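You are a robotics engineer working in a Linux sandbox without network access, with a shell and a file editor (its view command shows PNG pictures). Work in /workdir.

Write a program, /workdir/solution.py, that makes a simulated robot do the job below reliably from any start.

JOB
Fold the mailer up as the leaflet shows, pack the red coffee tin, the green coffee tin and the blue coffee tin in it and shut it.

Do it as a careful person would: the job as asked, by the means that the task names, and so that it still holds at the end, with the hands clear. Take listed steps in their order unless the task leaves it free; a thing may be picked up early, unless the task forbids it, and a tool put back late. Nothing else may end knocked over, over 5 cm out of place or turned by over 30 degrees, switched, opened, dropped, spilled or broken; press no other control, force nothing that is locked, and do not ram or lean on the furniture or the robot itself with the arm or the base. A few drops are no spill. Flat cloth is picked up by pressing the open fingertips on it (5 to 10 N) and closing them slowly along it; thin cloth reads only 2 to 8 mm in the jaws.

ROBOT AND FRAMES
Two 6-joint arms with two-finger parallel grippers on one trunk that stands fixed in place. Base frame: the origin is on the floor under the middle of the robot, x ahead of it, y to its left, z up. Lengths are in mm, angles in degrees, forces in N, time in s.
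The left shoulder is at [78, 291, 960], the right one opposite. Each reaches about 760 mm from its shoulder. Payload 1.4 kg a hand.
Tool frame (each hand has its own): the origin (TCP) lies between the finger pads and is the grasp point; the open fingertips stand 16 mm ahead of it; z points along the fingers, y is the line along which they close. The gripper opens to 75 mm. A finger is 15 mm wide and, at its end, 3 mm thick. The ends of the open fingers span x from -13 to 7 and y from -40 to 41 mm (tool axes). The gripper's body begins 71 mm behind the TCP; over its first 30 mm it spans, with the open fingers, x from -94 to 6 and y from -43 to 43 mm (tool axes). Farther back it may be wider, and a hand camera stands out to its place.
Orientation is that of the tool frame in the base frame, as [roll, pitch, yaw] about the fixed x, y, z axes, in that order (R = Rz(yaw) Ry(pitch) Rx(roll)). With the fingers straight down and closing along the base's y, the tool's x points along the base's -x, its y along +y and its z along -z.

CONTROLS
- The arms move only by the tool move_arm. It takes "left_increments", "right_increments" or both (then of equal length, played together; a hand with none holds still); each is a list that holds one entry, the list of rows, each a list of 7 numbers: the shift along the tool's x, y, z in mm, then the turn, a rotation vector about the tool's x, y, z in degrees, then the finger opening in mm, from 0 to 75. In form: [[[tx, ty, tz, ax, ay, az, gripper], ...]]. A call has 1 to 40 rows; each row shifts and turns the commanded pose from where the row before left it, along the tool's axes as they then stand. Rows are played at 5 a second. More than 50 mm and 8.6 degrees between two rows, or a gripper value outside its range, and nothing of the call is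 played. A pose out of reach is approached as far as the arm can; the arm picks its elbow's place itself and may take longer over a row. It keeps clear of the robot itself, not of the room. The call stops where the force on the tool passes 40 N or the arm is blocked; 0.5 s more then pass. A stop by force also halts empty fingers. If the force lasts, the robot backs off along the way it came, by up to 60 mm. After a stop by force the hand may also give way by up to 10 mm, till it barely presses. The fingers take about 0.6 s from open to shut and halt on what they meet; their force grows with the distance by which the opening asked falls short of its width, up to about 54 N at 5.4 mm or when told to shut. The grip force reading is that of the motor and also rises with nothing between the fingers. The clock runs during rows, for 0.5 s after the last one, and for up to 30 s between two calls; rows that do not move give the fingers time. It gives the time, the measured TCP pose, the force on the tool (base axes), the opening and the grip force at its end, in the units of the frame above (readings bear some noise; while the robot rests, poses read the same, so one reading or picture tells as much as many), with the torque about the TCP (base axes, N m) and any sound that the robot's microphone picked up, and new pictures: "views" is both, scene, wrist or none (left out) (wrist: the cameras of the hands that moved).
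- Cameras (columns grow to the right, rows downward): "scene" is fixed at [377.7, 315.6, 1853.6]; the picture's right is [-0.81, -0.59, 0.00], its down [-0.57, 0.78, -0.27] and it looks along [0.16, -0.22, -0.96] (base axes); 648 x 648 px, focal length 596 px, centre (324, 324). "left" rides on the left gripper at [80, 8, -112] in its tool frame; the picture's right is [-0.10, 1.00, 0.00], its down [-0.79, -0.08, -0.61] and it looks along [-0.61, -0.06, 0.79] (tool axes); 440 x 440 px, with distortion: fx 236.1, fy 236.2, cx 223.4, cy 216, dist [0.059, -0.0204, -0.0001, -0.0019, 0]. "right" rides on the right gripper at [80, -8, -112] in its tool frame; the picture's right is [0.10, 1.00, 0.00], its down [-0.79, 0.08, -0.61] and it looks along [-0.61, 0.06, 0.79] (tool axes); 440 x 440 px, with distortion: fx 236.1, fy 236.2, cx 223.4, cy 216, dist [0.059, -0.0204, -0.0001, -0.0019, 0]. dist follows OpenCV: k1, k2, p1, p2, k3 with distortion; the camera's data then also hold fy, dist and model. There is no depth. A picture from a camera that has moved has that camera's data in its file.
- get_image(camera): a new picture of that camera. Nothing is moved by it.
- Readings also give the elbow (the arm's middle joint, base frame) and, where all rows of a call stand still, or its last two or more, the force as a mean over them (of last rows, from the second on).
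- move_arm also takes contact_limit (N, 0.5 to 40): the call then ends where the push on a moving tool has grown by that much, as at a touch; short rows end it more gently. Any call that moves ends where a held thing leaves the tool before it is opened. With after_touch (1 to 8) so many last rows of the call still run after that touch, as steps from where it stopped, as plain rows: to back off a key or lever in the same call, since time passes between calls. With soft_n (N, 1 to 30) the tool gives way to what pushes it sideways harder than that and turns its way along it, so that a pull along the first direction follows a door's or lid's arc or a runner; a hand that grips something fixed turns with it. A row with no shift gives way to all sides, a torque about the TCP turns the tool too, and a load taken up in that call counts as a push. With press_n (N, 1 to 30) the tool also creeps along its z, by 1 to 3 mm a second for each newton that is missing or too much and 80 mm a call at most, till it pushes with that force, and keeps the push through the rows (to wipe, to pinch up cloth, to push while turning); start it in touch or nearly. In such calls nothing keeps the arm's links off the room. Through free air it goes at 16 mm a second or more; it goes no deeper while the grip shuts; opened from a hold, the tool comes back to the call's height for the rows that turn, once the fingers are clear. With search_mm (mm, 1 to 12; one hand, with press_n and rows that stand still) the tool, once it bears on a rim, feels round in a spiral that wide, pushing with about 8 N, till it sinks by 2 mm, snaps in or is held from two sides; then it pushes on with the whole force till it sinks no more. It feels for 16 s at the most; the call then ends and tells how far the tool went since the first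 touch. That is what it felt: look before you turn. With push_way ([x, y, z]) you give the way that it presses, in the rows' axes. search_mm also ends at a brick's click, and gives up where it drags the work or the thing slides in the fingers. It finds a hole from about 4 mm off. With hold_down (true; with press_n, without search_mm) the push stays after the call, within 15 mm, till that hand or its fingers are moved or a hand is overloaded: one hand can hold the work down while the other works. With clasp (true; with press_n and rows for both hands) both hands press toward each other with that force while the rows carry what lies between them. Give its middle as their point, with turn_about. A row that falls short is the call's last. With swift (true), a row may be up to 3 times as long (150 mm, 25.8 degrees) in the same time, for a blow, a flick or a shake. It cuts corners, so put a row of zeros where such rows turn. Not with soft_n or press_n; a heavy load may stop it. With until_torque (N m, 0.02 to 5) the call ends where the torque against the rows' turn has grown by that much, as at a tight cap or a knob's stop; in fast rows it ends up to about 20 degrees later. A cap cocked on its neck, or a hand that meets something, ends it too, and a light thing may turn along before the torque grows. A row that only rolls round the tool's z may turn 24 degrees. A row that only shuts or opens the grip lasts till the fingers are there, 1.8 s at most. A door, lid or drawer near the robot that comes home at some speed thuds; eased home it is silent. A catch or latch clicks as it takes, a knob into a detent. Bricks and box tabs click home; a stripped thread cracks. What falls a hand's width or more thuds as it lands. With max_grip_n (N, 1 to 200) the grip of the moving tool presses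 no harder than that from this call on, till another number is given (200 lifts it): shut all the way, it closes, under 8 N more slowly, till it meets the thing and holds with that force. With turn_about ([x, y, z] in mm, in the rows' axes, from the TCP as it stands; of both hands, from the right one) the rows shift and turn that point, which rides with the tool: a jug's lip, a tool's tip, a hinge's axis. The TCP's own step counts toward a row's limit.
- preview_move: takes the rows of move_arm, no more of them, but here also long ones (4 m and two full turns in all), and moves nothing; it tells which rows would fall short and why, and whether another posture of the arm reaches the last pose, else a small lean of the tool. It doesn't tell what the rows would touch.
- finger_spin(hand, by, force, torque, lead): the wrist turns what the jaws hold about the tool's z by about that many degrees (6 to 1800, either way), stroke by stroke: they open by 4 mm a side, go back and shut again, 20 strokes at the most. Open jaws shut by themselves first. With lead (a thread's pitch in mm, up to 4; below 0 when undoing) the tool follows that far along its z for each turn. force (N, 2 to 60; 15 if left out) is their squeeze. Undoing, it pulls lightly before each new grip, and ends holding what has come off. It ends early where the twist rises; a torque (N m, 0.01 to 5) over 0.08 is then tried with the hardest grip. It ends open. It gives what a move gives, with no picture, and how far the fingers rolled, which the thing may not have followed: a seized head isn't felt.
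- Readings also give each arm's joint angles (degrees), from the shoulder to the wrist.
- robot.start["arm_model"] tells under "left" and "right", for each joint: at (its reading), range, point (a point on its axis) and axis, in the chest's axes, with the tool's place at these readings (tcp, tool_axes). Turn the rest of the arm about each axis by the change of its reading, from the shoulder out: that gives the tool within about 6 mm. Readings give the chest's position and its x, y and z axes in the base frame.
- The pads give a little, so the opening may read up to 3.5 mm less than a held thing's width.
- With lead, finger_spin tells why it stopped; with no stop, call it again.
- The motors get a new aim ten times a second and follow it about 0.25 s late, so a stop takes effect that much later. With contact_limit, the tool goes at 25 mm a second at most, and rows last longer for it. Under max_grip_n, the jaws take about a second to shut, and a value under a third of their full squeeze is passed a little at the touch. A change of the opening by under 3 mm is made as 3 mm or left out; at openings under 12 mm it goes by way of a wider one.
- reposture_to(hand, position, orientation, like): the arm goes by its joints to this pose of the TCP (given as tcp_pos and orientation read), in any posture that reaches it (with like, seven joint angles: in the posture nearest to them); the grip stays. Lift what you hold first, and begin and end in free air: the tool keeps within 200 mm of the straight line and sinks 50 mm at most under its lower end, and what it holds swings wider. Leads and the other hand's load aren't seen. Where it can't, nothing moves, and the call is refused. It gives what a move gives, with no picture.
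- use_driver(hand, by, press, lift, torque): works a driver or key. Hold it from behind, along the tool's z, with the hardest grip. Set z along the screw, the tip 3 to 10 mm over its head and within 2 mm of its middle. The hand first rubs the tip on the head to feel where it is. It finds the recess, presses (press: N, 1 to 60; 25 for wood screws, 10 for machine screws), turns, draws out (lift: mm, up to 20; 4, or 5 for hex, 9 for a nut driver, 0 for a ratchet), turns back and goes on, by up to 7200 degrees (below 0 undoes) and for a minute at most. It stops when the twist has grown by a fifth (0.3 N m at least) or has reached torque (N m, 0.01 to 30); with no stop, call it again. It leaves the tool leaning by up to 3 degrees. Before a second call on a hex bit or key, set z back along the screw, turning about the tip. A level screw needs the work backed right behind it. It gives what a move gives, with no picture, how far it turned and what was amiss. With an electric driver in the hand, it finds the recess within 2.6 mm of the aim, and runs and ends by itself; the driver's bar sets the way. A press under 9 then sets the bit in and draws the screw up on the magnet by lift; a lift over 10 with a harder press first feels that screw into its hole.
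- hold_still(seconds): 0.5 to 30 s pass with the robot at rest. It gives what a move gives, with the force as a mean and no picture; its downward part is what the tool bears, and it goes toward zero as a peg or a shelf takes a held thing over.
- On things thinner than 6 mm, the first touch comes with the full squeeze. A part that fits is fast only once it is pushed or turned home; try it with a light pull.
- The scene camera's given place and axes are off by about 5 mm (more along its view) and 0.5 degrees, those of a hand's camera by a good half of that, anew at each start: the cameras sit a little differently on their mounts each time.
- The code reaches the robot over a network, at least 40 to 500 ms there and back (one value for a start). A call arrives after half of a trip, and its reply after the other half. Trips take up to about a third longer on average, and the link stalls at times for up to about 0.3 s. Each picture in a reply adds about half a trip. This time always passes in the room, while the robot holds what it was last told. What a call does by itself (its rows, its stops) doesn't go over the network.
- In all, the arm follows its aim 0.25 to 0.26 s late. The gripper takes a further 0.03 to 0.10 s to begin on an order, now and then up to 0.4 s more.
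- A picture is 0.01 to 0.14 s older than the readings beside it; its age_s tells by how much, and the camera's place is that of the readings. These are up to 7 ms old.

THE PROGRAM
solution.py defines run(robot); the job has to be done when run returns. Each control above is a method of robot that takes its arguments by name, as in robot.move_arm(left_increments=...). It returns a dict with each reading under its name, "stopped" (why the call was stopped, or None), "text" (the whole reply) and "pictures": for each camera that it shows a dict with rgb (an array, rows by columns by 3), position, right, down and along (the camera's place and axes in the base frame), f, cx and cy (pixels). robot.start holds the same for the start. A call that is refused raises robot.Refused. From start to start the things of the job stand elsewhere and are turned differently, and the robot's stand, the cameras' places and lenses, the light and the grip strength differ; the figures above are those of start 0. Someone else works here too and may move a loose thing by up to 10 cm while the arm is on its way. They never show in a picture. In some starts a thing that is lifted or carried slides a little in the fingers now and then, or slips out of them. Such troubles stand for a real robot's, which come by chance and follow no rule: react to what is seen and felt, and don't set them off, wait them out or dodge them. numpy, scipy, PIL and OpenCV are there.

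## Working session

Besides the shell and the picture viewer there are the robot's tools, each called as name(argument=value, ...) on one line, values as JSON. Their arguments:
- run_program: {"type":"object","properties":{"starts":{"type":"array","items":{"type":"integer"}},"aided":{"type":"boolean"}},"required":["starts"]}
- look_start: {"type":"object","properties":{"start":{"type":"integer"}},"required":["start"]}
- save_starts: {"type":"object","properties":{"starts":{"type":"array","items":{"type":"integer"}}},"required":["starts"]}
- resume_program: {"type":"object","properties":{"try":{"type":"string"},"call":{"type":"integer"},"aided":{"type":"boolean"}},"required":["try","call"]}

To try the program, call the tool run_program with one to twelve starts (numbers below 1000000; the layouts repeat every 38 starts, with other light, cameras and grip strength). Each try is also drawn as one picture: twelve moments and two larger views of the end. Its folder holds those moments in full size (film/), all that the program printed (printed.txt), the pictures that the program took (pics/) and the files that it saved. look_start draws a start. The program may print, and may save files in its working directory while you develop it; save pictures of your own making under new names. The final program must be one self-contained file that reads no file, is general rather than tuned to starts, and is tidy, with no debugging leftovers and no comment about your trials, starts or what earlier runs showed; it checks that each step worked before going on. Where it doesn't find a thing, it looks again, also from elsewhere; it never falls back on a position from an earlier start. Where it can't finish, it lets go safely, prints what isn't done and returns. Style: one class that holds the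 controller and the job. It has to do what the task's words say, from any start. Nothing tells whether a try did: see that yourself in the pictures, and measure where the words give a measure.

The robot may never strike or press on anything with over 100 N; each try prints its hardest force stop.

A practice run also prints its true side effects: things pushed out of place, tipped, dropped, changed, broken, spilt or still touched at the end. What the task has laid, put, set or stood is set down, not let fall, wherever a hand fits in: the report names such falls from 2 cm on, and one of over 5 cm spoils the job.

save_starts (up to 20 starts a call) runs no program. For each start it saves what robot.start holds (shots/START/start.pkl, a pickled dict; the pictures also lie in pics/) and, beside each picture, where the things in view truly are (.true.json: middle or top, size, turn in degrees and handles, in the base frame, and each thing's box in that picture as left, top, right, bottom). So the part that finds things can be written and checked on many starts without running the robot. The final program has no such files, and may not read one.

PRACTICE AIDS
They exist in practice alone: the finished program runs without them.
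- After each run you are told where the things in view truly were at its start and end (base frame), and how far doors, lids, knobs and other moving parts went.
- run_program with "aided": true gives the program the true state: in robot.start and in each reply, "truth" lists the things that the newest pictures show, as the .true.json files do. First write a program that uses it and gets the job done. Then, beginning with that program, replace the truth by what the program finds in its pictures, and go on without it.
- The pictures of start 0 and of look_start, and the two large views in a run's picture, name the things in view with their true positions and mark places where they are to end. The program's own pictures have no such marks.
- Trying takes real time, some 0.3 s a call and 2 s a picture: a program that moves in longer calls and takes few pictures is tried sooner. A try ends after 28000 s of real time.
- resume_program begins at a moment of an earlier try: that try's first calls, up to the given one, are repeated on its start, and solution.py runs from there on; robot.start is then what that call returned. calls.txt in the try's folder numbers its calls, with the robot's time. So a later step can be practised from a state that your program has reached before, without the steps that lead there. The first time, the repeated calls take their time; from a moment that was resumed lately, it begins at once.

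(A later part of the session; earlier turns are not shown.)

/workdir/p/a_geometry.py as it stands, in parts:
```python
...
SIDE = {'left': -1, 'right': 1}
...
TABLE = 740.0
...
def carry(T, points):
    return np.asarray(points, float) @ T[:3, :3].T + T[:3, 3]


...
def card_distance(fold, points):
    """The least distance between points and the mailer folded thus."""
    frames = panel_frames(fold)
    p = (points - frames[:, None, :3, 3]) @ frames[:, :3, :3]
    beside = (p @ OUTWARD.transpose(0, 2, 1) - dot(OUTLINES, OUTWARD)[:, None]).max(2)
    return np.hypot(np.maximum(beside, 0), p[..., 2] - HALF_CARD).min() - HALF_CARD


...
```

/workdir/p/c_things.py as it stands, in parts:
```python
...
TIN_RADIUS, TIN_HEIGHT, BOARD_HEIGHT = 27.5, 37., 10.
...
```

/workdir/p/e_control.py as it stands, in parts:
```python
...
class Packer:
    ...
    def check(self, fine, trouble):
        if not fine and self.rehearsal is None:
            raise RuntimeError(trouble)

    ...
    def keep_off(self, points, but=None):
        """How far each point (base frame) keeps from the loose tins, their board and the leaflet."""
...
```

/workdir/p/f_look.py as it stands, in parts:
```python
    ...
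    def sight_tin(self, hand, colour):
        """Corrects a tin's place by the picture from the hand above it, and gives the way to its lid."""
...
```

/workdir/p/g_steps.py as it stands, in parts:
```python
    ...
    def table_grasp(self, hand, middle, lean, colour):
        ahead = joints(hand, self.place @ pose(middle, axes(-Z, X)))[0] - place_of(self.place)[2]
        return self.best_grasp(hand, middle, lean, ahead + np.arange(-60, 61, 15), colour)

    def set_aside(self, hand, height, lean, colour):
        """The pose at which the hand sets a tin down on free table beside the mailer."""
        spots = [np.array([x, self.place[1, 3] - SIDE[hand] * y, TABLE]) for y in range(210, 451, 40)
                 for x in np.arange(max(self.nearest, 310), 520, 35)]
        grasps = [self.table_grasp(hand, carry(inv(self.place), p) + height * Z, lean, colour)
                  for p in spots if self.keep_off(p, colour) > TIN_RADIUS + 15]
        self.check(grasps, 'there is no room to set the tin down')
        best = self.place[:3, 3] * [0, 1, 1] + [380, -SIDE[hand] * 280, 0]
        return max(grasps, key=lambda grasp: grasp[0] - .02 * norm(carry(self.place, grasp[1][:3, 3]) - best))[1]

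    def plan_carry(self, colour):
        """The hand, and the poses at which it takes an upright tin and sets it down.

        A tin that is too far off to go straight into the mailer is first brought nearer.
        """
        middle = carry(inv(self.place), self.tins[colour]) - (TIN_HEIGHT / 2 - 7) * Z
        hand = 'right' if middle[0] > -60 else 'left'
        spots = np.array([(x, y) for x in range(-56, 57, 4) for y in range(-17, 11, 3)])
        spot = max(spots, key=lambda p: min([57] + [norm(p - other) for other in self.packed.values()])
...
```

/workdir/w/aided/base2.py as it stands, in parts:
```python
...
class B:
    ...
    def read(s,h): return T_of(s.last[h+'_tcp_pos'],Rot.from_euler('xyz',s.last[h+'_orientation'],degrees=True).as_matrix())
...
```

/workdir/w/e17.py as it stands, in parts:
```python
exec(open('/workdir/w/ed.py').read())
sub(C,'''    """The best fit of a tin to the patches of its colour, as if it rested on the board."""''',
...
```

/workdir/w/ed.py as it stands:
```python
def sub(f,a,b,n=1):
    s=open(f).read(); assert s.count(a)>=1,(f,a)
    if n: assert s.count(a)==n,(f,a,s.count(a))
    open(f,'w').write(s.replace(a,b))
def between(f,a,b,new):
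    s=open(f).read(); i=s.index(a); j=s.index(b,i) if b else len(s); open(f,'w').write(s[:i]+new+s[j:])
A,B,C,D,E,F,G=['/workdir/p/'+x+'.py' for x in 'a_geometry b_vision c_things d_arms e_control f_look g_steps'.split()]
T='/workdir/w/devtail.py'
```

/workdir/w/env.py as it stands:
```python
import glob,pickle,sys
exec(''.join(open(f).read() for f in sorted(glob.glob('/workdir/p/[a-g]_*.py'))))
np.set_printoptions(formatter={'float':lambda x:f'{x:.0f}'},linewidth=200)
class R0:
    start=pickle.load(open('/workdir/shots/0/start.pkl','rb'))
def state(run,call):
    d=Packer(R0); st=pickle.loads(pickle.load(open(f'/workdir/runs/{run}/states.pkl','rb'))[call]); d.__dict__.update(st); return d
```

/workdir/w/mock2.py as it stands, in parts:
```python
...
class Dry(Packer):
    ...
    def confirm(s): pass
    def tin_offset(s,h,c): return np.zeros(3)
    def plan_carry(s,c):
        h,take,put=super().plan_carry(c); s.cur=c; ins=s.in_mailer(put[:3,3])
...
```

run_program(starts=[1,6,7,12,14,19], aided=true)

```text
start 1: the program ran to its end; ended at 358 s after 120 calls; force stops 0; side effects: none; picture: runs/062_start1/film.png
truly, at the start (base frame, mm): mailer middle [360.0, 254.0, 741.0], turned -89.0 degrees; coffee tin middle [510.0, -53.0, 768.0], turned 45.0 degrees; mailer inside top [364.0, 254.0, 743.0], turned -89.0 degrees; coffee tin middle [587.0, -109.0, 768.0], turned 54.0 degrees; coffee tin middle [664.0, -164.0, 768.0], turned 63.0 degrees; mailer right front ear middle [266.0, 118.0, 741.0], turned to -0.0 degrees (shut 90.0, open 0.0); mailer right outer wall middle [363.0, 114.0, 741.0], turned to 0.0 degrees (shut 90.0, open 0.0); mailer front wall middle [263.0, 253.0, 741.0], turned to 0.0 degrees (shut 90.0, open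 0.0); mailer right wall top middle [363.0, 79.0, 741.0], turned to 0.0 degrees (shut 90.0, open 0.0); mailer right inner wall middle [364.0, 45.0, 741.0], turned to 0.0 degrees (shut 90.0, open 0.0); mailer right back ear middle [459.0, 121.0, 741.0], turned to 0.0 degrees (shut 90.0, open 0.0); mailer back wall middle [459.0, 256.0, 741.0], turned to -0.0 degrees (shut 90.0, open 0.0); mailer left front ear middle [262.0, 388.0, 741.0], turned to -0.0 degrees (shut 90.0, open 0.0); mailer left outer wall middle [358.0, 394.0, 741.0], turned to 0.0 degrees (shut 90.0, open 0.0); mailer right lid wing middle [558.0, 137.0, 741.0], turned to 0.0 degrees (shut 90.0, open 0.0); mailer left wall top middle [358.0, 429.0, 741.0], turned to 0.0 degrees (shut 90.0, open 0.0)
truly, at the end (base frame, mm): mailer middle [360.0, 254.0, 741.0], turned -89.0 degrees; coffee tin middle [412.0, -122.0, 758.0], turned 48.0 degrees; mailer inside top [364.0, 254.0, 743.0], turned -89.0 degrees; coffee tin middle [316.0, -77.0, 758.0], turned 127.0 degrees; coffee tin middle [385.0, -35.0, 758.0], turned 60.0 degrees; mailer left front ear middle [262.0, 388.0, 741.0], turned to -0.0 degrees (shut 90.0, open 0.0); mailer left inner wall middle [357.0, 463.0, 741.0], turned to 0.0 degrees (shut 90.0, open 0.0); mailer left wall top middle [358.0, 429.0, 741.0], turned to 0.0 degrees (shut 90.0, open 0.0); mailer left outer wall middle [358.0, 394.0, 741.0], turned to 0.0 degrees (shut 90.0, open 0.0); mailer left back ear middle [455.0, 391.0, 741.0], turned to 0.0 degrees (shut 90.0, open 0.0); mailer front wall middle [263.0, 253.0, 741.0], turned to 0.0 degrees (shut 90.0, open 0.0); mailer back wall middle [459.0, 256.0, 741.0], turned to -0.0 degrees (shut 90.0, open 0.0); mailer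 left lid wing middle [555.0, 378.0, 741.0], turned to 0.0 degrees (shut 90.0, open 0.0)
truly, parts that move: mailer right front ear turns from 90 (shut) to 0 (open) degrees: -0 at the start, -0 to -0 on the way, -0 at the end; mailer right outer wall turns from 90 (shut) to 0 (open) degrees: 0 at the start, 0 to 0 on the way, 0 at the end; mailer front wall turns from 90 (shut) to 0 (open) degrees: 0 at the start, 0 to 0 on the way, 0 at the end; mailer right wall top turns from 90 (shut) to 0 (open) degrees: 0 at the start, 0 to 0 on the way, 0 at the end; mailer right inner wall turns from 90 (shut) to 0 (open) degrees: 0 at the start, 0 to 0 on the way, 0 at the end; mailer right back ear turns from 90 (shut) to 0 (open) degrees: 0 at the start, 0 to 0 on the way, 0 at the end; mailer back wall turns from 90 (shut) to 0 (open) degrees: -0 at the start, -0 to -0 on the way, -0 at the end; mailer left front ear turns from 90 (shut) to 0 (open) degrees: -0 at the start, -0 to -0 on the way, -0 at the end

start 6: the program ran to its end; ended at 335 s after 127 calls; force stops 0; side effects: none; picture: runs/062_start6/film.png
truly, at the start (base frame, mm): mailer middle [370.0, 161.0, 741.0], turned -94.0 degrees; coffee tin middle [244.0, -334.0, 768.0], turned 118.0 degrees; mailer inside top [374.0, 161.0, 743.0], turned -94.0 degrees; coffee tin middle [320.0, -277.0, 768.0], turned 127.0 degrees; coffee tin middle [395.0, -220.0, 768.0], turned 136.0 degrees; mailer front wall middle [273.0, 168.0, 741.0], turned to 0.0 degrees (shut 90.0, open 0.0); mailer right front ear middle [264.0, 34.0, 741.0], turned to -0.0 degrees (shut 90.0, open 0.0); mailer right outer wall middle [360.0, 22.0, 741.0], turned to 0.0 degrees (shut 90.0, open 0.0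); mailer right wall top middle [358.0, -13.0, 741.0], turned to 0.0 degrees (shut 90.0, open 0.0); mailer right inner wall middle [355.0, -47.0, 741.0], turned to 0.0 degrees (shut 90.0, open 0.0); mailer back wall middle [468.0, 154.0, 741.0], turned to -0.0 degrees (shut 90.0, open 0.0); mailer right back ear middle [457.0, 20.0, 741.0], turned to 0.0 degrees (shut 90.0, open 0.0); mailer left front ear middle [283.0, 303.0, 741.0], turned to -0.0 degrees (shut 90.0, open 0.0); mailer left outer wall middle [380.0, 301.0, 741.0], turned to 0.0 degrees (shut 90.0, open 0.0); sample board middle [320.0, -277.0, 745.0], turned 127.0 degrees; mailer left wall top middle [383.0, 336.0, 741.0], turned to 0.0 degrees (shut 90.0, open 0.0)
truly, at the end (base frame, mm): mailer middle [370.0, 161.0, 741.0], turned -94.0 degrees; coffee tin middle [313.0, -126.0, 758.0], turned -135.0 degrees; mailer inside top [374.0, 161.0, 743.0], turned -94.0 degrees; coffee tin middle [460.0, -281.0, 758.0], turned 104.0 degrees; coffee tin middle [575.0, -171.0, 767.0], turned 100.0 degrees; mailer left inner wall middle [385.0, 370.0, 741.0], turned to 0.0 degrees (shut 90.0, open 0.0); mailer left front ear middle [283.0, 303.0, 741.0], turned to -0.0 degrees (shut 90.0, open 0.0); sample board middle [320.0, -277.0, 745.0], turned 127.0 degrees; mailer left wall top middle [383.0, 336.0, 741.0], turned to 0.0 degrees (shut 90.0, open 0.0); mailer left outer wall middle [380.0, 301.0, 741.0], turned to 0.0 degrees (shut 90.0, open 0.0); mailer left back ear middle [476.0, 289.0, 741.0], turned to 0.0 degrees (shut 90.0, open 0.0); mailer front wall middle [273.0, 168.0, 741.0], turned to 0.0 degrees (shut 90.0, open 0.0)
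truly, parts that move: mailer front wall turns from 90 (shut) to 0 (open) degrees: 0 at the start, 0 to 0 on the way, 0 at the end; mailer right front ear turns from 90 (shut) to 0 (open) degrees: -0 at the start, -0 to -0 on the way, -0 at the end; mailer right outer wall turns from 90 (shut) to 0 (open) degrees: 0 at the start, 0 to 0 on the way, 0 at the end; mailer right wall top turns from 90 (shut) to 0 (open) degrees: 0 at the start, 0 to 0 on the way, 0 at the end; mailer right inner wall turns from 90 (shut) to 0 (open) degrees: 0 at the start, 0 to 0 on the way, 0 at the end; mailer back wall turns from 90 (shut) to 0 (open) degrees: -0 at the start, -0 to -0 on the way, -0 at the end; mailer right back ear turns from 90 (shut) to 0 (open) degrees: 0 at the start, 0 to 0 on the way, 0 at the end; mailer left front ear turns from 90 (shut) to 0 (open) degrees: -0 at the start, -0 to -0 on the way, -0 at the end

start 7: the program ran to its end; ended at 328 s after 123 calls; force stops 0; side effects: none; picture: runs/062_start7/film.png
truly, at the start (base frame, mm): mailer middle [438.0, 159.0, 741.0], turned -124.0 degrees; coffee tin middle [489.0, -203.0, 768.0], turned -55.0 degrees; mailer inside top [441.0, 157.0, 743.0], turned -124.0 degrees; coffee tin middle [421.0, -269.0, 768.0], turned -46.0 degrees; coffee tin middle [352.0, -335.0, 768.0], turned -37.0 degrees; mailer right front ear middle [283.0, 100.0, 741.0], turned to -0.0 degrees (shut 90.0, open 0.0); mailer right wall top middle [341.0, 13.0, 741.0], turned to 0.0 degrees (shut 90.0, open 0.0); mailer right inner wall middle [322.0, -15.0, 741.0], turned to 0.0 degrees (shut 90.0, open 0.0); mailer right outer wall middle [360.0, 42.0, 741.0], turned to 0.0 degrees (shut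 90.0, open 0.0); mailer front wall middle [356.0, 213.0, 741.0], turned to 0.0 degrees (shut 90.0, open 0.0); mailer right back ear middle [444.0, -7.0, 741.0], turned to 0.0 degrees (shut 90.0, open 0.0); mailer back wall middle [520.0, 105.0, 741.0], turned to -0.0 degrees (shut 90.0, open 0.0); mailer right lid wing middle [534.0, -50.0, 741.0], turned to 0.0 degrees (shut 90.0, open 0.0); sample board middle [421.0, -269.0, 745.0], turned -46.0 degrees; mailer left front ear middle [432.0, 325.0, 741.0], turned to -0.0 degrees (shut 90.0, open 0.0); mailer lid middle [600.0, 51.0, 741.0], turned to 0.0 degrees (shut 90.0, open 0.0)
truly, at the end (base frame, mm): mailer middle [438.0, 159.0, 741.0], turned -124.0 degrees; coffee tin middle [371.0, -173.0, 758.0], turned -68.0 degrees; mailer inside top [441.0, 157.0, 743.0], turned -124.0 degrees; coffee tin middle [617.0, -401.0, 767.0], turned -99.0 degrees; coffee tin middle [354.0, -335.0, 768.0], turned -30.0 degrees; mailer left front ear middle [432.0, 325.0, 741.0], turned to -0.0 degrees (shut 90.0, open 0.0); sample board middle [421.0, -269.0, 745.0], turned -46.0 degrees; mailer front wall middle [356.0, 213.0, 741.0], turned to 0.0 degrees (shut 90.0, open 0.0); mailer left wall top middle [535.0, 305.0, 741.0], turned to 0.0 degrees (shut 90.0, open 0.0); mailer left outer wall middle [515.0, 276.0, 741.0], turned to 0.0 degrees (shut 90.0, open 0.0); mailer left inner wall middle [554.0, 333.0, 741.0], turned to 0.0 degrees (shut 90.0, open 0.0)
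truly, parts that move: mailer right front ear turns from 90 (shut) to 0 (open) degrees: -0 at the start, -0 to -0 on the way, -0 at the end; mailer right wall top turns from 90 (shut) to 0 (open) degrees: 0 at the start, 0 to 0 on the way, 0 at the end; mailer right inner wall turns from 90 (shut) to 0 (open) degrees: 0 at the start, 0 to 0 on the way, 0 at the end; mailer right outer wall turns from 90 (shut) to 0 (open) degrees: 0 at the start, 0 to 0 on the way, 0 at the end; mailer front wall turns from 90 (shut) to 0 (open) degrees: 0 at the start, 0 to 0 on the way, 0 at the end; mailer right back ear turns from 90 (shut) to 0 (open) degrees: 0 at the start, 0 to 0 on the way, 0 at the end; mailer back wall turns from 90 (shut) to 0 (open) degrees: -0 at the start, -0 to -0 on the way, -0 at the end; mailer right lid wing turns from 90 (shut) to 0 (open) degrees: 0 at the start, 0 to 0 on the way, 0 at the end

start 12: the program ran to its end; ended at 488 s after 168 calls; force stops 0; side effects: none; picture: runs/062_start12/film.png
truly, at the start (base frame, mm): mailer middle [311.0, 134.0, 741.0], turned -116.0 degrees; coffee tin middle [443.0, -227.0, 768.0], turned 83.0 degrees; mailer inside top [314.0, 132.0, 743.0], turned -116.0 degrees; coffee tin middle [538.0, -223.0, 768.0], turned 92.0 degrees; coffee tin middle [633.0, -220.0, 768.0], turned 101.0 degrees; mailer back wall middle [399.0, 91.0, 741.0], turned to -0.0 degrees (shut 90.0, open 0.0); mailer right outer wall middle [250.0, 8.0, 741.0], turned to 0.0 degrees (shut 90.0, open 0.0); mailer front wall middle [223.0, 177.0, 741.0], turned to 0.0 degrees (shut 90.0, open 0.0); mailer right back ear middle [339.0, -30.0, 741.0], turned to 0.0 degrees (shut 90.0, open 0.0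); mailer right wall top middle [234.0, -23.0, 741.0], turned to 0.0 degrees (shut 90.0, open 0.0); mailer left outer wall middle [372.0, 260.0, 741.0], turned to 0.0 degrees (shut 90.0, open 0.0); mailer lid middle [486.0, 49.0, 741.0], turned to 0.0 degrees (shut 90.0, open 0.0); mailer left back ear middle [457.0, 213.0, 741.0], turned to 0.0 degrees (shut 90.0, open 0.0); mailer right inner wall middle [220.0, -54.0, 741.0], turned to 0.0 degrees (shut 90.0, open 0.0); mailer left front ear middle [283.0, 297.0, 741.0], turned to -0.0 degrees (shut 90.0, open 0.0); mailer right lid wing middle [435.0, -60.0, 741.0], turned to 0.0 degrees (shut 90.0, open 0.0)
truly, at the end (base frame, mm): mailer middle [311.0, 134.0, 741.0], turned -116.0 degrees; coffee tin middle [355.0, -198.0, 758.0], turned 33.0 degrees; mailer inside top [314.0, 132.0, 743.0], turned -116.0 degrees; coffee tin middle [324.0, -303.0, 758.0], turned 81.0 degrees; coffee tin middle [386.0, -316.0, 767.0], turned -8.0 degrees; mailer left front ear middle [283.0, 297.0, 741.0], turned to -0.0 degrees (shut 90.0, open 0.0); mailer left inner wall middle [402.0, 322.0, 741.0], turned to 0.0 degrees (shut 90.0, open 0.0); mailer left outer wall middle [372.0, 260.0, 741.0], turned to 0.0 degrees (shut 90.0, open 0.0); mailer front wall middle [223.0, 177.0, 741.0], turned to 0.0 degrees (shut 90.0, open 0.0)
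truly, parts that move: mailer back wall turns from 90 (shut) to 0 (open) degrees: -0 at the start, -0 to -0 on the way, -0 at the end; mailer right outer wall turns from 90 (shut) to 0 (open) degrees: 0 at the start, 0 to 0 on the way, 0 at the end; mailer front wall turns from 90 (shut) to 0 (open) degrees: 0 at the start, 0 to 0 on the way, 0 at the end; mailer right back ear turns from 90 (shut) to 0 (open) degrees: 0 at the start, 0 to 0 on the way, 0 at the end; mailer right wall top turns from 90 (shut) to 0 (open) degrees: 0 at the start, 0 to 0 on the way, 0 at the end; mailer left outer wall turns from 90 (shut) to 0 (open) degrees: 0 at the start, 0 to 0 on the way, 0 at the end; mailer lid turns from 90 (shut) to 0 (open) degrees: 0 at the start, 0 to 0 on the way, 0 at the end; mailer left back ear turns from 90 (shut) to 0 (open) degrees: 0 at the start, 0 to 0 on the way, 0 at the end

start 14: the program ran to its end; ended at 333 s after 119 calls; force stops 0; side effects: none; picture: runs/062_start14/film.png
truly, at the start (base frame, mm): mailer middle [353.0, 66.0, 741.0], turned -102.0 degrees; coffee tin middle [488.0, -280.0, 768.0], turned 64.0 degrees; mailer inside top [357.0, 65.0, 743.0], turned -102.0 degrees; coffee tin middle [579.0, -307.0, 768.0], turned 73.0 degrees; coffee tin middle [670.0, -334.0, 768.0], turned 82.0 degrees; mailer front wall middle [258.0, 86.0, 741.0], turned to 0.0 degrees (shut 90.0, open 0.0); mailer right front ear middle [231.0, -46.0, 741.0], turned to -0.0 degrees (shut 90.0, open 0.0); mailer right outer wall middle [324.0, -71.0, 741.0], turned to 0.0 degrees (shut 90.0, open 0.0); mailer right wall top middle [317.0, -106.0, 741.0], turned to 0.0 degrees (shut 90.0, open 0.0); mailer right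 inner wall middle [310.0, -139.0, 741.0], turned to 0.0 degrees (shut 90.0, open 0.0); mailer back wall middle [449.0, 45.0, 741.0], turned to -0.0 degrees (shut 90.0, open 0.0); mailer right back ear middle [420.0, -86.0, 741.0], turned to 0.0 degrees (shut 90.0, open 0.0); mailer left front ear middle [286.0, 217.0, 741.0], turned to -0.0 degrees (shut 90.0, open 0.0); mailer left outer wall middle [382.0, 202.0, 741.0], turned to 0.0 degrees (shut 90.0, open 0.0); mailer left wall top middle [389.0, 237.0, 741.0], turned to 0.0 degrees (shut 90.0, open 0.0); mailer left back ear middle [476.0, 177.0, 741.0], turned to 0.0 degrees (shut 90.0, open 0.0)
truly, at the end (base frame, mm): mailer middle [353.0, 66.0, 741.0], turned -102.0 degrees; coffee tin middle [357.0, -221.0, 758.0], turned 79.0 degrees; mailer inside top [357.0, 65.0, 743.0], turned -102.0 degrees; coffee tin middle [392.0, -302.0, 758.0], turned 66.0 degrees; coffee tin middle [325.0, -304.0, 758.0], turned 91.0 degrees; mailer left inner wall middle [396.0, 270.0, 741.0], turned to 0.0 degrees (shut 90.0, open 0.0); mailer left front ear middle [286.0, 217.0, 741.0], turned to -0.0 degrees (shut 90.0, open 0.0); mailer left wall top middle [389.0, 237.0, 741.0], turned to 0.0 degrees (shut 90.0, open 0.0); mailer left outer wall middle [382.0, 202.0, 741.0], turned to 0.0 degrees (shut 90.0, open 0.0); mailer right inner wall middle [310.0, -139.0, 741.0], turned to 0.0 degrees (shut 90.0, open 0.0)
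truly, parts that move: mailer front wall turns from 90 (shut) to 0 (open) degrees: 0 at the start, 0 to 0 on the way, 0 at the end; mailer right front ear turns from 90 (shut) to 0 (open) degrees: -0 at the start, -0 to -0 on the way, -0 at the end; mailer right outer wall turns from 90 (shut) to 0 (open) degrees: 0 at the start, 0 to 0 on the way, 0 at the end; mailer right wall top turns from 90 (shut) to 0 (open) degrees: 0 at the start, 0 to 0 on the way, 0 at the end; mailer right inner wall turns from 90 (shut) to 0 (open) degrees: 0 at the start, 0 to 0 on the way, 0 at the end; mailer back wall turns from 90 (shut) to 0 (open) degrees: -0 at the start, -0 to -0 on the way, -0 at the end; mailer right back ear turns from 90 (shut) to 0 (open) degrees: 0 at the start, 0 to 0 on the way, 0 at the end; mailer left front ear turns from 90 (shut) to 0 (open) degrees: -0 at the start, -0 to -0 on the way, -0 at the end

start 19: the program ran to its end; ended at 282 s after 101 calls; force stops 0; side effects: none; picture: runs/062_start19/film.png
truly, at the start (base frame, mm): mailer middle [373.0, 115.0, 741.0], turned -81.0 degrees; coffee tin middle [678.0, -323.0, 768.0], turned -126.0 degrees; mailer inside top [377.0, 116.0, 743.0], turned -81.0 degrees; coffee tin middle [593.0, -279.0, 768.0], turned -117.0 degrees; coffee tin middle [509.0, -236.0, 768.0], turned -108.0 degrees; mailer front wall middle [276.0, 100.0, 741.0], turned to 0.0 degrees (shut 90.0, open 0.0); mailer right front ear middle [299.0, -33.0, 741.0], turned to -0.0 degrees (shut 90.0, open 0.0); mailer right outer wall middle [395.0, -23.0, 741.0], turned to 0.0 degrees (shut 90.0, open 0.0); mailer left front ear middle [256.0, 233.0, 741.0], turned to -0.0 degrees (shut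 90.0, open 0.0); mailer back wall middle [470.0, 131.0, 741.0], turned to -0.0 degrees (shut 90.0, open 0.0); mailer left outer wall middle [350.0, 253.0, 741.0], turned to 0.0 degrees (shut 90.0, open 0.0); mailer right wall top middle [401.0, -57.0, 741.0], turned to 0.0 degrees (shut 90.0, open 0.0); mailer left wall top middle [345.0, 288.0, 741.0], turned to 0.0 degrees (shut 90.0, open 0.0); mailer right back ear middle [490.0, -2.0, 741.0], turned to 0.0 degrees (shut 90.0, open 0.0); mailer left back ear middle [447.0, 264.0, 741.0], turned to 0.0 degrees (shut 90.0, open 0.0); mailer right inner wall middle [406.0, -91.0, 741.0], turned to 0.0 degrees (shut 90.0, open 0.0)
truly, at the end (base frame, mm): mailer middle [373.0, 115.0, 741.0], turned -81.0 degrees; coffee tin middle [665.0, -323.0, 768.0], turned -112.0 degrees; mailer inside top [377.0, 116.0, 743.0], turned -81.0 degrees; coffee tin middle [370.0, -169.0, 758.0], turned -97.0 degrees; coffee tin middle [366.0, -252.0, 758.0], turned -106.0 degrees; mailer left inner wall middle [339.0, 322.0, 741.0], turned to 0.0 degrees (shut 90.0, open 0.0); mailer left wall top middle [345.0, 288.0, 741.0], turned to 0.0 degrees (shut 90.0, open 0.0); mailer left outer wall middle [350.0, 253.0, 741.0], turned to 0.0 degrees (shut 90.0, open 0.0); mailer left front ear middle [256.0, 233.0, 741.0], turned to -0.0 degrees (shut 90.0, open 0.0); mailer left back ear middle [447.0, 264.0, 741.0], turned to 0.0 degrees (shut 90.0, open 0.0)
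truly, parts that move: mailer front wall turns from 90 (shut) to 0 (open) degrees: 0 at the start, 0 to 0 on the way, 0 at the end; mailer right front ear turns from 90 (shut) to 0 (open) degrees: -0 at the start, -0 to -0 on the way, -0 at the end; mailer right outer wall turns from 90 (shut) to 0 (open) degrees: 0 at the start, 0 to 0 on the way, 0 at the end; mailer left front ear turns from 90 (shut) to 0 (open) degrees: -0 at the start, -0 to -0 on the way, -0 at the end; mailer back wall turns from 90 (shut) to 0 (open) degrees: -0 at the start, -0 to -0 on the way, -0 at the end; mailer left outer wall turns from 90 (shut) to 0 (open) degrees: 0 at the start, 0 to 0 on the way, 0 at the end; mailer right wall top turns from 90 (shut) to 0 (open) degrees: 0 at the start, 0 to 0 on the way, 0 at the end; mailer left wall top turns from 90 (shut) to 0 (open) degrees: 0 at the start, 0 to 0 on the way, 0 at the end
```

```bash
cd /workdir && for s in 1 6 7 12 14 19; do echo "--- $s"; grep -E "^==|righting|tin seen|failed|!!|#   tins|Trace|Error" runs/062_start$s/log.txt | sed -E 's/#   tins .*\[\(array/   T [(/; s/array//g' | cut -c1-150; done
```

```text
--- 1
== lay red
  tin seen [498 -54 787] off [-13 -1.0 0.0] lid [-0.0 0.0 1.0] true [6.1 7.3 -19] 0
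   T [(([548, 231, 27]), 89), (([367, 221, 28]), 0), (([423, 297, 28]), 0)]
== right red
  tin seen [590 -289 795] off [-4.0 -12 18] lid [-0.3 -1.0 0.0] true [6.4 5.5 -28] 89
  righting leans -30 45 [553 224 28] [291 21 25] room 18 20
   T [(([288, 26, 18]), 0), (([367, 221, 28]), 0), (([423, 297, 28]), 0)]
== lay green
  tin seen [574 -108 787] off [-6.0 -9.0 0.0] lid [-0.0 0.0 1.0] true [7.5 6.3 -19] 0
   T [(([288, 26, 18]), 0), (([615, 35, 27]), 89), (([423, 297, 28]), 0)]
== right green
  tin seen [397 -361 795] off [-6.0 -10 0.0] lid [1.0 0.2 -0.0] true [5.2 6.8 -28] 89
  righting leans -25 47 [621 29 28] [329 -50 26] room 19 21
   T [(([377, 46, 18]), 0), (([330, -49, 18]), 0), (([423, 297, 28]), 0)]
== lay blue
  tin seen [650 -163 787] off [-4.0 -11 0.0] lid [-0.0 0.0 1.0] true [9.4 6.4 -19] 0
   T [(([377, 46, 18]), 0), (([330, -49, 18]), 0), (([615, 71, 27]), 89)]
== right blue
  tin seen [433 -360 795] off [-3.0 -9.0 0.0] lid [-0.3 1.0 0.0] true [4.9 5.6 -28] 89
  righting leans -30 45 [621 66 28] [291 21 25] room 18 15
   T [(([377, 46, 18]), 0), (([330, -50, 18]), 0), (([289, 20, 18]), 0)]
--- 6
  !! check: out of reach
  !! ["left hand out of reach, approached as far as the arm can: row 8 (row 8: the arm would meet the robot's body; short by 5.0 mm and 3.0 degrees)"]
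== lay red
  tin seen [234 -342 787] off [-12 -21 0.0] lid [-0.0 -0.0 1.0] true [8.9 5.1 -19] 0
   T [(([268, 113, 27]), 89), (([440, -20, 28]), 0), (([378, 51, 28]), 0)]
== right red
  tin seen [460 -127 795] off [-6.0 -13 18] lid [-0.7 -0.7 0.0] true [4.9 7.6 -28] 89
  righting leans 50 -25 [276 108 28] [294 -41 25] room 6 15
   T [(([290, -37, 18]), 0), (([440, -20, 28]), 0), (([378, 51, 28]), 0)]
== lay green
  tin seen [312 -285 787] off [-8.0 -10 0.0] lid [-0.0 -0.0 1.0] true [8.0 3.8 -19] 0
   T [(([290, -37, 18]), 0), (([496, 46, 27]), 89), (([378, 51, 28]), 0)]
== right green
  tin seen [372 -350 795] off [-8.0 -14 0.0] lid [-0.7 -0.7 0.0] true [8.9 8.2 -28] 89
  righting leans -30 45 [505 38 28] [443 111 25] room 13 15
   T [(([290, -37, 18]), 0), (([435, 120, 18]), 0), (([378, 51, 28]), 0)]
== lay blue
  tin seen [390 -230 787] off [-8.0 -11 0.0] lid [-0.0 -0.0 1.0] true [5.6 5.5 -19] 0
   T [(([290, -37, 18]), 0), (([435, 120, 18]), 0), (([317, 227, 27]), 89)]
== right blue
  !! check: there is no room to set the tin down
  failed there is no room to set the tin down
   T [(([290, -37, 18]), 0), (([435, 120, 18]), 0), (([317, 227, 27]), 89)]
== right blue
  !! check: there is no room to set the tin down
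  failed there is no room to set the tin down
   T [(([290, -37, 18]), 0), (([435, 120, 18]), 0), (([317, 227, 27]), 89)]
== right blue
  !! check: there is no room to set the tin down
  failed there is no room to set the tin down
   T [(([290, -37, 18]), 0), (([435, 120, 18]), 0), (([317, 227, 27]), 89)]
--- 7
== lay red
  tin seen [483 -210 787] off [-6.0 -13 0.0] lid [0.0 -0.0 1.0] true [6.3 3.6 -19] 0
   T [(([297, 359, 27]), 89), (([364, 225, 28]), 0), (([458, 205, 28]), 0)]
== right red
  tin seen [567 -295 795] off [2.0 -6.0 18] lid [-0.6 0.8 -0.0] true [3.0 4.0 -28] 89
  righting leans -30 45 [302 358 28] [313 125 25] room 15 14
   T [(([313, 130, 18]), 0), (([364, 225, 28]), 0), (([458, 205, 28]), 0)]
== lay green
  tin seen [416 -277 787] off [-2.0 -8.0 0.0] lid [0.0 0.0 1.0] true [5.1 4.3 -19] 0
   T [(([313, 130, 18]), 0), (([364, 462, 27]), 89), (([458, 205, 28]), 0)]
== right green
  !! check: there is no room to set the tin down
  failed there is no room to set the tin down
   T [(([313, 130, 18]), 0), (([364, 462, 27]), 89), (([458, 205, 28]), 0)]
== right green
  !! check: there is no room to set the tin down
  failed there is no room to set the tin down
   T [(([313, 130, 18]), 0), (([364, 462, 27]), 89), (([458, 205, 28]), 0)]
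== right green
  !! check: there is no room to set the tin down
  failed there is no room to set the tin down
   T [(([313, 130, 18]), 0), (([364, 462, 27]), 89), (([458, 205, 28]), 0)]
== lay blue
  tin seen [348 -342 787] off [-3.0 -10 0.0] lid [0.0 -0.0 1.0] true [4.9 3.0 -19] 0
  !! check: stopped in row 6 (right hand): the held thing left the tool; the commanded pose is now the measured one
  !! ['stopped in row 6 (right hand): the held thing left the tool; the commanded pose is now the measured one']
  failed stopped in row 6 (right hand): the held thing left the tool; the commanded pose is now the measured one
   T [(([313, 130, 18]), 0), (([364, 462, 27]), 89), (([457, 207, 28]), 0)]
== right blue
  !! check: there is no room to set the tin down
  failed there is no room to set the tin down
   T [(([313, 130, 18]), 0), (([364, 462, 27]), 89), (([456, 207, 28]), 0)]
== right blue
  !! check: there is no room to set the tin down
  failed there is no room to set the tin down
   T [(([313, 130, 18]), 0), (([364, 462, 27]), 89), (([457, 207, 28]), 0)]
== right blue
  !! check: there is no room to set the tin down
  failed there is no room to set the tin down
   T [(([313, 130, 18]), 0), (([364, 462, 27]), 89), (([457, 207, 28]), 0)]
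--- 12
== lay red
  tin seen [439 -242 787] off [-17 -3.0 0.0] lid [-0.0 0.0 1.0] true [2.4 5.4 -19] 0
   T [(([281, 175, 27]), 89), (([221, 360, 28]), 0), (([177, 445, 28]), 0)]
== right red
  tin seen [340 -204 795] off [-4.0 -1.0 0.0] lid [-0.9 -0.4 0.0] true [4.2 0.7 -28] 89
  righting leans 50 -25 [283 171 27] [281 176 25] room 17 17
   T [(([279, 185, 18]), 0), (([221, 360, 28]), 0), (([177, 445, 28]), 0)]
== lay green
  tin seen [531 -240 787] off [0.0 -13 0.0] lid [-0.0 0.0 1.0] true [5.4 5.7 -19] 0
   T [(([279, 185, 18]), 0), (([457, 275, 27]), 89), (([177, 445, 28]), 0)]
== right green
  tin seen [350 -408 795] off [1.0 0.0 0.0] lid [0.0 1.0 -0.0] true [3.6 3.3 -28] 89
  righting leans -30 45 [461 273 27] [388 230 25] room 17 20
   T [(([279, 185, 18]), 0), (([385, 230, 18]), 0), (([177, 445, 28]), 0)]
== lay blue
  tin seen [622 -236 787] off [-7.0 -8.0 0.0] lid [-0.0 0.0 1.0] true [10.0 3.5 -19] 0
   T [(([279, 185, 18]), 0), (([387, 203, 18]), 0), (([372, 265, 27]), 89)]
== right blue
  !! check: there is no room to set the tin down
  failed there is no room to set the tin down
   T [(([279, 185, 18]), 0), (([387, 203, 18]), 0), (([372, 265, 27]), 89)]
== right blue
  !! check: there is no room to set the tin down
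  failed there is no room to set the tin down
   T [(([279, 185, 18]), 0), (([387, 203, 18]), 0), (([372, 265, 27]), 89)]
== right blue
  !! check: there is no room to set the tin down
  failed there is no room to set the tin down
   T [(([279, 185, 18]), 0), (([387, 203, 18]), 0), (([372, 265, 27]), 89)]
--- 14
== lay red
  tin seen [474 -288 787] off [-22 -18 0.0] lid [-0.0 0.0 1.0] true [3.6 2.5 -19] 0
   T [(([390, 76, 27]), 89), (([318, 299, 28]), 0), (([325, 393, 28]), 0)]
== right red
  tin seen [333 -338 795] off [-2.0 -17 18] lid [-0.2 -1.0 0.0] true [2.5 3.7 -28] 89
  righting leans -30 45 [394 74 28] [284 61 25] room 18 20
   T [(([280, 64, 18]), 0), (([318, 299, 28]), 0), (([325, 393, 28]), 0)]
== lay green
  tin seen [564 -318 787] off [-2.0 -10 0.0] lid [-0.0 -0.0 1.0] true [5.1 3.3 -19] 0
   T [(([280, 64, 18]), 0), (([460, 130, 27]), 89), (([325, 393, 28]), 0)]
== right green
  tin seen [371 -419 795] off [-1.0 -10 0.0] lid [-0.9 -0.5 0.0] true [1.1 4.1 -28] 89
  righting leans -30 45 [464 129 28] [354 113 25] room 18 20
   T [(([280, 64, 18]), 0), (([352, 115, 18]), 0), (([325, 393, 28]), 0)]
== lay blue
  tin seen [654 -346 787] off [-3.0 -6.0 0.0] lid [-0.0 -0.0 1.0] true [5.1 2.2 -19] 0
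   T [(([280, 64, 18]), 0), (([352, 115, 18]), 0), (([449, 145, 27]), 89)]
== right blue
  tin seen [388 -411 795] off [-3.0 -14 18] lid [-0.6 -0.8 -0.0] true [2.1 3.5 -28] 89
  righting leans -30 45 [452 144 27] [369 45 25] room 17 20
   T [(([280, 64, 18]), 0), (([352, 115, 18]), 0), (([368, 50, 18]), 0)]
--- 19
== lay red
  tin seen [671 -318 787] off [-4.0 -1.0 0.0] lid [-0.0 -0.0 1.0] true [26 12 -19] 0
  !! check: stopped in row 5 (right hand): the held thing left the tool; the commanded pose is now the measured one
  !! ['stopped in row 5 (right hand): the held thing left the tool; the commanded pose is now the measured one']
  failed stopped in row 5 (right hand): the held thing left the tool; the commanded pose is now the measured one
   T [(([478, 220, 28]), 0), (([424, 156, 28]), 0), (([368, 79, 28]), 0)]
== lay green
  tin seen [591 -276 787] off [-15 -11 0.0] lid [-0.0 -0.0 1.0] true [19 11 -19] 0
   T [(([478, 220, 28]), 0), (([527, -62, 27]), 89), (([368, 79, 28]), 0)]
== right green
  tin seen [402 -410 795] off [-12 -7.0 0.0] lid [-0.7 -0.7 0.0] true [14 3.6 -28] 89
  righting leans -30 45 [528 -77 28] [285 -53 25] room 18 20
   T [(([478, 220, 28]), 0), (([280, -47, 18]), 0), (([368, 79, 28]), 0)]
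== lay blue
  tin seen [508 -232 787] off [-16 -9.0 0.0] lid [-0.0 0.0 1.0] true [18 7.4 -19] 0
   T [(([478, 220, 28]), 0), (([280, -47, 18]), 0), (([375, -119, 27]), 89)]
== right blue
  tin seen [320 -271 795] off [-7.0 -5.0 18] lid [1.0 0.2 -0.0] true [12 3.8 -28] 89
  righting leans -30 45 [376 -131 27] [364 -68 25] room 17 18
   T [(([478, 220, 28]), 0), (([280, -47, 18]), 0), (([361, -64, 18]), 0)]
```

```bash
cd /workdir && grep -n "arms good\|gauge" runs/062_start*/log.txt | cut -c1-250; grep -A14 "== lay red" runs/062_start19/log.txt | cut -c1-200;  grep -A12 "== lay blue" runs/062_start7/log.txt | cut -c1-200; python3 w/fl4.py 062 | tail -3
```

```text
runs/062_start1/log.txt:2:# arms good 12 L [0.5 0.0 0.5 1.4 0.9 1.5] R [0.2 0.5 0.1 1.2 0.6 1.9] mounts [-0.0 -2.9 0.0 0.0 0.3 0.1] [-0.4 -1.7 -0.6 0.1 -0.2 -0.0] place [-4.2 -18 1.4] cpu 10
runs/062_start1/log.txt:3:# gauge [-5.3 -7.6 0.4]
runs/062_start12/log.txt:2:# arms good 9 L [-1.7 0.3 -0.3 -2.1 0.8 0.8] R [-1.1 0.4 0.3 0.4 -0.3 -2.8] mounts [-0.1 1.7 6.2 -0.0 0.2 0.1] [0.8 -2.2 4.6 0.4 -0.4 0.1] place [-2.1 -11 -1.1] cpu 9
runs/062_start12/log.txt:3:# gauge [4.4 7.6 -1.0]
runs/062_start14/log.txt:2:# arms good 10 L [-1.2 -0.1 0.6 -0.5 1.6 -1.1] R [-1.0 0.3 0.5 1.8 -0.6 1.8] mounts [-2.6 0.2 0.6 0.0 -0.2 0.1] [-3.0 1.0 -3.1 -0.3 -0.1 -0.0] place [9.5 -13 -1.0] cpu 9
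runs/062_start14/log.txt:3:# gauge [4.3 -2.8 -1.0]
runs/062_start19/log.txt:2:# arms good 12 L [2.0 0.2 -0.0 -1.0 -1.0 -0.2] R [0.2 0.5 0.1 -3.3 1.4 0.2] mounts [1.9 4.5 8.1 0.2 -0.1 0.2] [2.5 0.1 -3.3 -0.2 0.1 -0.2] place [-7.1 11 0.6] cpu 9
runs/062_start19/log.txt:3:# gauge [-6.9 7.6 1.6]
runs/062_start6/log.txt:5:# arms good 11 L [0.3 0.1 0.1 -1.4 -2.1 -1.1] R [-1.0 1.2 -0.4 1.5 -1.9 0.5] mounts [-1.5 0.5 7.2 0.4 -0.1 0.1] [3.1 -1.9 4.3 0.1 0.1 -0.1] place [14 5.1 -0.6] cpu 9
runs/062_start6/log.txt:6:# gauge [4.5 4.4 -0.6]
runs/062_start7/log.txt:2:# arms good 12 L [-1.0 0.1 0.2 -0.6 1.5 0.7] R [0.7 0.3 0.1 0.7 -3.0 -3.6] mounts [1.8 -3.1 3.1 0.2 -0.1 -0.0] [1.3 -2.2 -1.3 0.5 0.1 0.2] place [8.3 -0.6 0.2] cpu 10
runs/062_start7/log.txt:3:# gauge [3.6 1.1 0.2]
== lay red
  tin seen [671 -318 787] off [-4.0 -1.0 0.0] lid [-0.0 -0.0 1.0] true [26 12 -19] 0
 40 pack:12 r [488 213 25] e [-0.6 -0.4 0.7] F [-0.1 -1.4 1.0] w75  | @-0,0,0
 41 pack:13 r [488 214 25] e [-0.7 0.7 1.2] F [-0.4 -2.1 0.5] w53  | @-0,0,0
  !! check: stopped in row 5 (right hand): the held thing left the tool; the commanded pose is now the measured one
 42 pack:19 r [488 213 74] e [0.0 0.0 0.0] F [-0.7 -1.3 -0.6] w19  | @-0,0,0
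  !! ['stopped in row 5 (right hand): the held thing left the tool; the commanded pose is now the measured one']
  failed stopped in row 5 (right hand): the held thing left the tool; the commanded pose is now the measured one
 43 let_go:13 l [-372 -84 300] e [0.7 0.7 -0.6] F [-1.5 1.0 1.6] w75  | @-0,0,0
# 47 look t=150 [379 123 -79] moved [0.0 0.0 0.0] agree 0.84/295 | @-0,-0,-0  cpu 1
#   tins {'red': array([676, -305, 787]), 'green': array([606, -264, 787]), 'blue': array([524, -222, 787])} {} [(array([478, 220, 28]), 0), (array([424, 156, 28]), 0), (array([368, 79, 28]), 0)]
== lay green
  tin seen [591 -276 787] off [-15 -11 0.0] lid [-0.0 -0.0 1.0] true [19 11 -19] 0
 49 pack:12 r [431 141 25] e [0.4 -1.3 1.5] F [-0.3 0.2 1.0] w75  | @-0,-0,-0
 50 pack:13 r [430 142 24] e [-1.0 -0.3 0.5] F [-0.0 -0.5 0.3] w53  | @-0,-0,-0
== lay blue
  tin seen [348 -342 787] off [-3.0 -10 0.0] lid [0.0 -0.0 1.0] true [4.9 3.0 -19] 0
 98 pack:12 r [467 195 26] e [-0.9 -0.8 2.0] F [-0.1 -0.0 0.7] w75  | @0,0,0
 99 pack:13 r [466 196 24] e [-1.3 0.2 0.5] F [-0.6 0.4 0.6] w53  | @0,0,0
  !! check: stopped in row 6 (right hand): the held thing left the tool; the commanded pose is now the measured one
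 100 pack:19 r [467 196 79] e [0.0 0.0 0.0] F [1.6 -2.3 -0.4] w34  | @0,0,0
  !! ['stopped in row 6 (right hand): the held thing left the tool; the commanded pose is now the measured one']
  failed stopped in row 6 (right hand): the held thing left the tool; the commanded pose is now the measured one
 101 let_go:13 l [-142 -347 302] e [0.4 -0.2 0.4] F [-0.6 0.8 1.0] w75  | @0,0,0
# 105 look t=297 [437 155 -124] moved [0.0 -0.0 0.0] agree 0.82/297 | @0,0,0  cpu 1
#   tins {'green': array([613, -398, 795]), 'red': array([369, -174, 777]), 'blue': array([352, -332, 787])} {} [(array([313, 130, 18]), 0), (array([364, 462, 27]), 89), (array([457, 207, 28]), 0)]
== right blue
  !! check: there is no room to set the tin down
   ff [-6 7]062_start7/ 51 r    scene 0.66 [-7 6] 126
   ff [-8 9]062_start7/ 78 g    scene 0.60 [-8 9] 174
1.15/0.50 1.11/0.50 1.14/0.40 1.26/0.67 1.05/0.55 1.15/0.44 1.05/0.52 1.04/0.57 1.19/0.47 1.07/0.40 0.95/0.42 1.11/0.41 1.24/0.62 1.07/0.56 1.16/0.56
```

```bash
cd /workdir && cat > w/e18.py <<'E'
exec(open('/workdir/w/ed.py').read())
sub(G,'''        spots = [np.array([x, self.place[1, 3] - SIDE[hand] * y, TABLE]) for y in range(210, 451, 40)
                 for x in np.arange(max(self.nearest, 310), 520, 35)]
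        grasps = [self.table_grasp(hand, carry(inv(self.place), p) + height * Z, lean, colour)
                  for p in spots if self.keep_off(p, colour) > TIN_RADIUS + 15]
        self.check(grasps, 'there is no room to set the tin down')
        best = self.place[:3, 3] * [0, 1, 1] + [380, -SIDE[hand] * 280, 0]
        return max(grasps, key=lambda grasp: grasp[0] - .02 * norm(carry(self.place, grasp[1][:3, 3]) - best))[1]
''','''        best = self.place[:3, 3] * [0, 1, 1] + [380, -SIDE[hand] * 280, 0]
        spots = [np.array([x, y, TABLE]) for x in np.arange(max(self.nearest, 310), 600, 30) for y in range(-380, 560, 30)]
        spots = [p for p in spots if self.keep_off(p, colour) > TIN_RADIUS + 15
                 and card_distance(self.fold, carry(inv(self.place), [p])) > TIN_RADIUS + 30]
        grasps = [self.table_grasp(hand, carry(inv(self.place), p) + height * Z, lean, colour)
                  for p in sorted(spots, key=lambda p: norm(p - best))[:40]]
        room, T = max(grasps, key=lambda grasp: grasp[0] - .02 * norm(carry(self.place, grasp[1][:3, 3]) - best),
                      default=(-99, None))
        self.check(room > -3, 'there is no room to set the tin down')
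        return T
''')
E
python3 w/e18.py && python3 - <<'E'
s=open('/workdir/w/mock2.py').read()
s=s.replace("    def tin_offset(s,h,c): return np.zeros(3)\n","    def sight_tin(s,h,c): return Z\n")
open('/workdir/w/mock2.py','w').write(s)
E
(python3 w/mock2.py 0 3 8 16 21 26 27 > w/o1.txt 2>&1 &) ; python3 w/mock2.py 28 30 1 17 36 2 14 > w/o2.txt 2>&1; sleep 5; cat w/o1.txt w/o2.txt
```

```text
The mailer is folded, packed and shut.
0 calls 370 t 1198 cpu 65 [lift the right inner e: [400 200 -75]] [lift the right inner e: [400 200 -75]] [lift the right inner e: [400 200 -75]] [lift the right inner e: [400 200 -75]] [lift the front edge: [400 200 -75]] [lift the front edge: [400 200 -75]] [lift the front edge: [400 200 -75]] [raise the front wall: [420 220 -80]] [fold the left front ea: [380 40 -100]] [square the back wall: [380 0 -100]] red:r40>table red:r15 green:r25 blue:r35 [fold the tuck flap: [380 60 -80]]
The mailer is folded, packed and shut.
3 calls 350 t 1121 cpu 51 [lift the right inner e: [400 200 -75]] [lift the right inner e: [400 200 -75]] [lift the right inner e: [400 200 -75]] [lift the right inner e: [400 200 -75]] [lift the front edge: [400 200 -75]] [raise the front wall: [420 230 -80]] [fold the left front ea: [440 190 -75]] [square the back wall: [360 190 -80]] [lock the left side: [380 80 -90]] red:r20 green:r0 blue:r35
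      lock the left side/r/off:0;
The mailer is folded, packed and shut.
8 calls 362 t 1148 cpu 57 [lift the right inner e: [400 200 -75]] [lift the right inner e: [400 200 -75]] [lift the right inner e: [400 200 -75]] [lift the right inner e: [400 200 -75]] [lift the front edge: [400 200 -75]] [lift the front edge: [400 200 -75]] [raise the front wall: [430 200 -80]] [fold the left front ea: [450 200 -75]] [square the back wall: [350 200 -80]] [square the front wall: [380 90 -100]] red:r20 green:r0 blue:r35 [fold the left wing: [390 70 -90]]
      lift the right inner edge/l/off:1; crease the back wall/r/off:0;
The mailer is folded, packed and shut.
16 calls 364 t 1154 cpu 63 [lift the right inner e: [390 190 -65]] [lift the right inner e: [390 190 -65]] [lift the right inner e: [390 190 -65]] [lift the right inner e: [390 190 -65]] [lift the front edge: [390 190 -65]] [raise the front wall: [430 190 -80]] [raise the front wall: [430 190 -80]] [fold the left front ea: [440 190 -75]] [square the back wall: [390 180 -85]] [lock the right side: [360 110 -90]] red:r20 green:r0 blue:r35 [fold the left wing: [400 50 -90]]
      crease the back wall/r/off:3; raise the front wall/r/reach:-7;
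  tins 2 3
The mailer is folded, packed and shut.
21 calls 359 t 1151 cpu 59 [lift the right inner e: [360 200 -60]] [lift the right inner e: [360 200 -60]] [raise the front wall: [430 220 -85]] [raise the front wall: [430 220 -85]] [raise the front wall: [430 220 -85]] [raise the front wall: [430 220 -85]] [fold the left front ea: [440 210 -75]] [square the back wall: [350 200 -80]] [square the front wall: [370 200 -80]] [lock the left side: [370 100 -85]] red:r20 green:r0 blue:r10 [shut the lid: [360 60 -70]]
      crease the back wall/r/off:3; raise the front wall/r/reach:-7; lock the left side/r/off:0;
  tins 2 3
The mailer is folded, packed and shut.
26 calls 339 t 1072 cpu 49 [raise the front wall: [420 220 -80]] [raise the front wall: [420 220 -80]] [raise the front wall: [420 220 -80]] [raise the front wall: [420 220 -80]] [fold the left front ea: [410 130 -85]] [square the back wall: [350 190 -80]] [square the front wall: [380 70 -90]] red:r20 green:r0 blue:r5
      raise the front wall/r/reach:-7;
The mailer is folded, packed and shut.
27 calls 345 t 1109 cpu 47 [raise the front wall: [440 240 -90]] [raise the front wall: [440 240 -90]] [raise the front wall: [440 240 -90]] [raise the front wall: [440 240 -90]] [fold the right back ea: [330 130 -95]] [fold the right front e: [410 60 -95]] [square the back wall: [370 50 -110]] [square the front wall: [390 50 -95]] red:r35 green:r20 blue:r35 [fold the tuck flap: [380 60 -80]]
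      raise the front wall/r/reach:2;
The mailer is folded, packed and shut.
28 calls 331 t 1070 cpu 37 [raise the front wall: [430 220 -80]] [raise the front wall: [430 220 -80]] [fold the right back ea: [370 230 -75]] [fold the left front ea: [440 200 -75]] [square the back wall: [350 200 -80]] [square the front wall: [380 200 -80]] [pack the red tin: [370 80 -85]] red:r15 green:r30 blue:r5
      lift the right inner edge/l/reach:-8;
  tins 1 3
The mailer is folded, packed and shut.
30 calls 365 t 1182 cpu 58 [lift the right inner e: [360 210 -60]] [crease the back wall: [410 210 -70]] [raise the front wall: [430 230 -80]] [raise the front wall: [430 230 -80]] [raise the front wall: [430 230 -80]] [raise the front wall: [430 230 -80]] [fold the right back ea: [380 240 -75]] [fold the left front ea: [440 210 -75]] [square the back wall: [390 200 -85]] [lock the right side: [330 220 -70]] [lock the left side: [370 100 -85]] red:r20 green:r0 blue:r10 [shut the lid: [370 60 -80]]
      lift the front edge/l/reach:-28; raise the back wall/r/reach:-4; crease the back wall/l/reach:-6; lock the left side/r/off:0;
The mailer is folded, packed and shut.
1 calls 376 t 1212 cpu 55 [lift the right inner e: [380 260 -65]] [lift the right inner e: [380 260 -65]] [lift the right inner e: [380 260 -65]] [raise the front wall: [370 240 -55]] [raise the front wall: [370 240 -55]] [fold the right back ea: [342 336 -60]] [fold the right back ea: [340 70 -100]] [fold the right front e: [360 250 -70]] [fold the left front ea: [330 280 -70]] [fold the left front ea: [370 50 -100]] [lock the right side: [350 80 -90]] red:r15 green:r30 blue:r40>table blue:r35 [fold the left wing: [380 80 -90]]
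      crease the back wall/r/off:2; raise the front wall/l/reach:-5;
The mailer is folded, packed and shut.
17 calls 373 t 1217 cpu 70 [lift the right inner e: [380 280 -65]] [lift the right inner e: [390 250 -65]] [lift the right inner e: [390 250 -65]] [lift the right inner e: [390 250 -65]] [lift the front edge: [390 250 -65]] [lift the front edge: [390 250 -65]] [lift the front edge: [390 250 -65]] [lift the front edge: [390 250 -65]] [fold the right back ea: [340 230 -70]] [fold the left back ear: [350 20 -105]] [square the front wall: [380 100 -100]] [lock the left side: [370 80 -90]] red:r35 green:r20 blue:r35 [shut the lid: [380 80 -90]]
  tins 1 3
The mailer is folded, packed and shut.
36 calls 351 t 1130 cpu 47 [raise the front wall: [430 240 -80]] [raise the front wall: [430 240 -80]] [raise the front wall: [430 240 -80]] [raise the front wall: [430 240 -80]] [fold the right back ea: [350 240 -70]] [fold the left front ea: [440 210 -75]] [square the back wall: [360 200 -80]] [lock the right side: [330 210 -70]] [lock the left side: [390 70 -90]] red:r20 green:r0 blue:r35
The mailer is folded, packed and shut.
2 calls 365 t 1163 cpu 63 [lift the right inner e: [390 220 -65]] [lift the right inner e: [390 220 -65]] [lift the right inner e: [390 220 -65]] [lift the right inner e: [390 220 -65]] [lift the front edge: [390 220 -65]] [raise the front wall: [430 240 -80]] [raise the front wall: [430 240 -80]] [fold the right back ea: [330 150 -90]] [fold the right front e: [400 80 -90]] [square the back wall: [390 0 -100]] red:r25 green:r20 blue:r35 [fold the tuck flap: [380 60 -80]]
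The mailer is folded, packed and shut.
14 calls 350 t 1079 cpu 61 [lift the right inner e: [420 110 -80]] [lift the right inner e: [420 110 -80]] [lift the right inner e: [420 110 -80]] [lift the right inner e: [420 110 -80]] [raise the front wall: [440 110 -90]] [raise the front wall: [440 110 -90]] [pack the red tin: [410 20 -85]] red:r25 green:r25 blue:r40>table blue:r25
```

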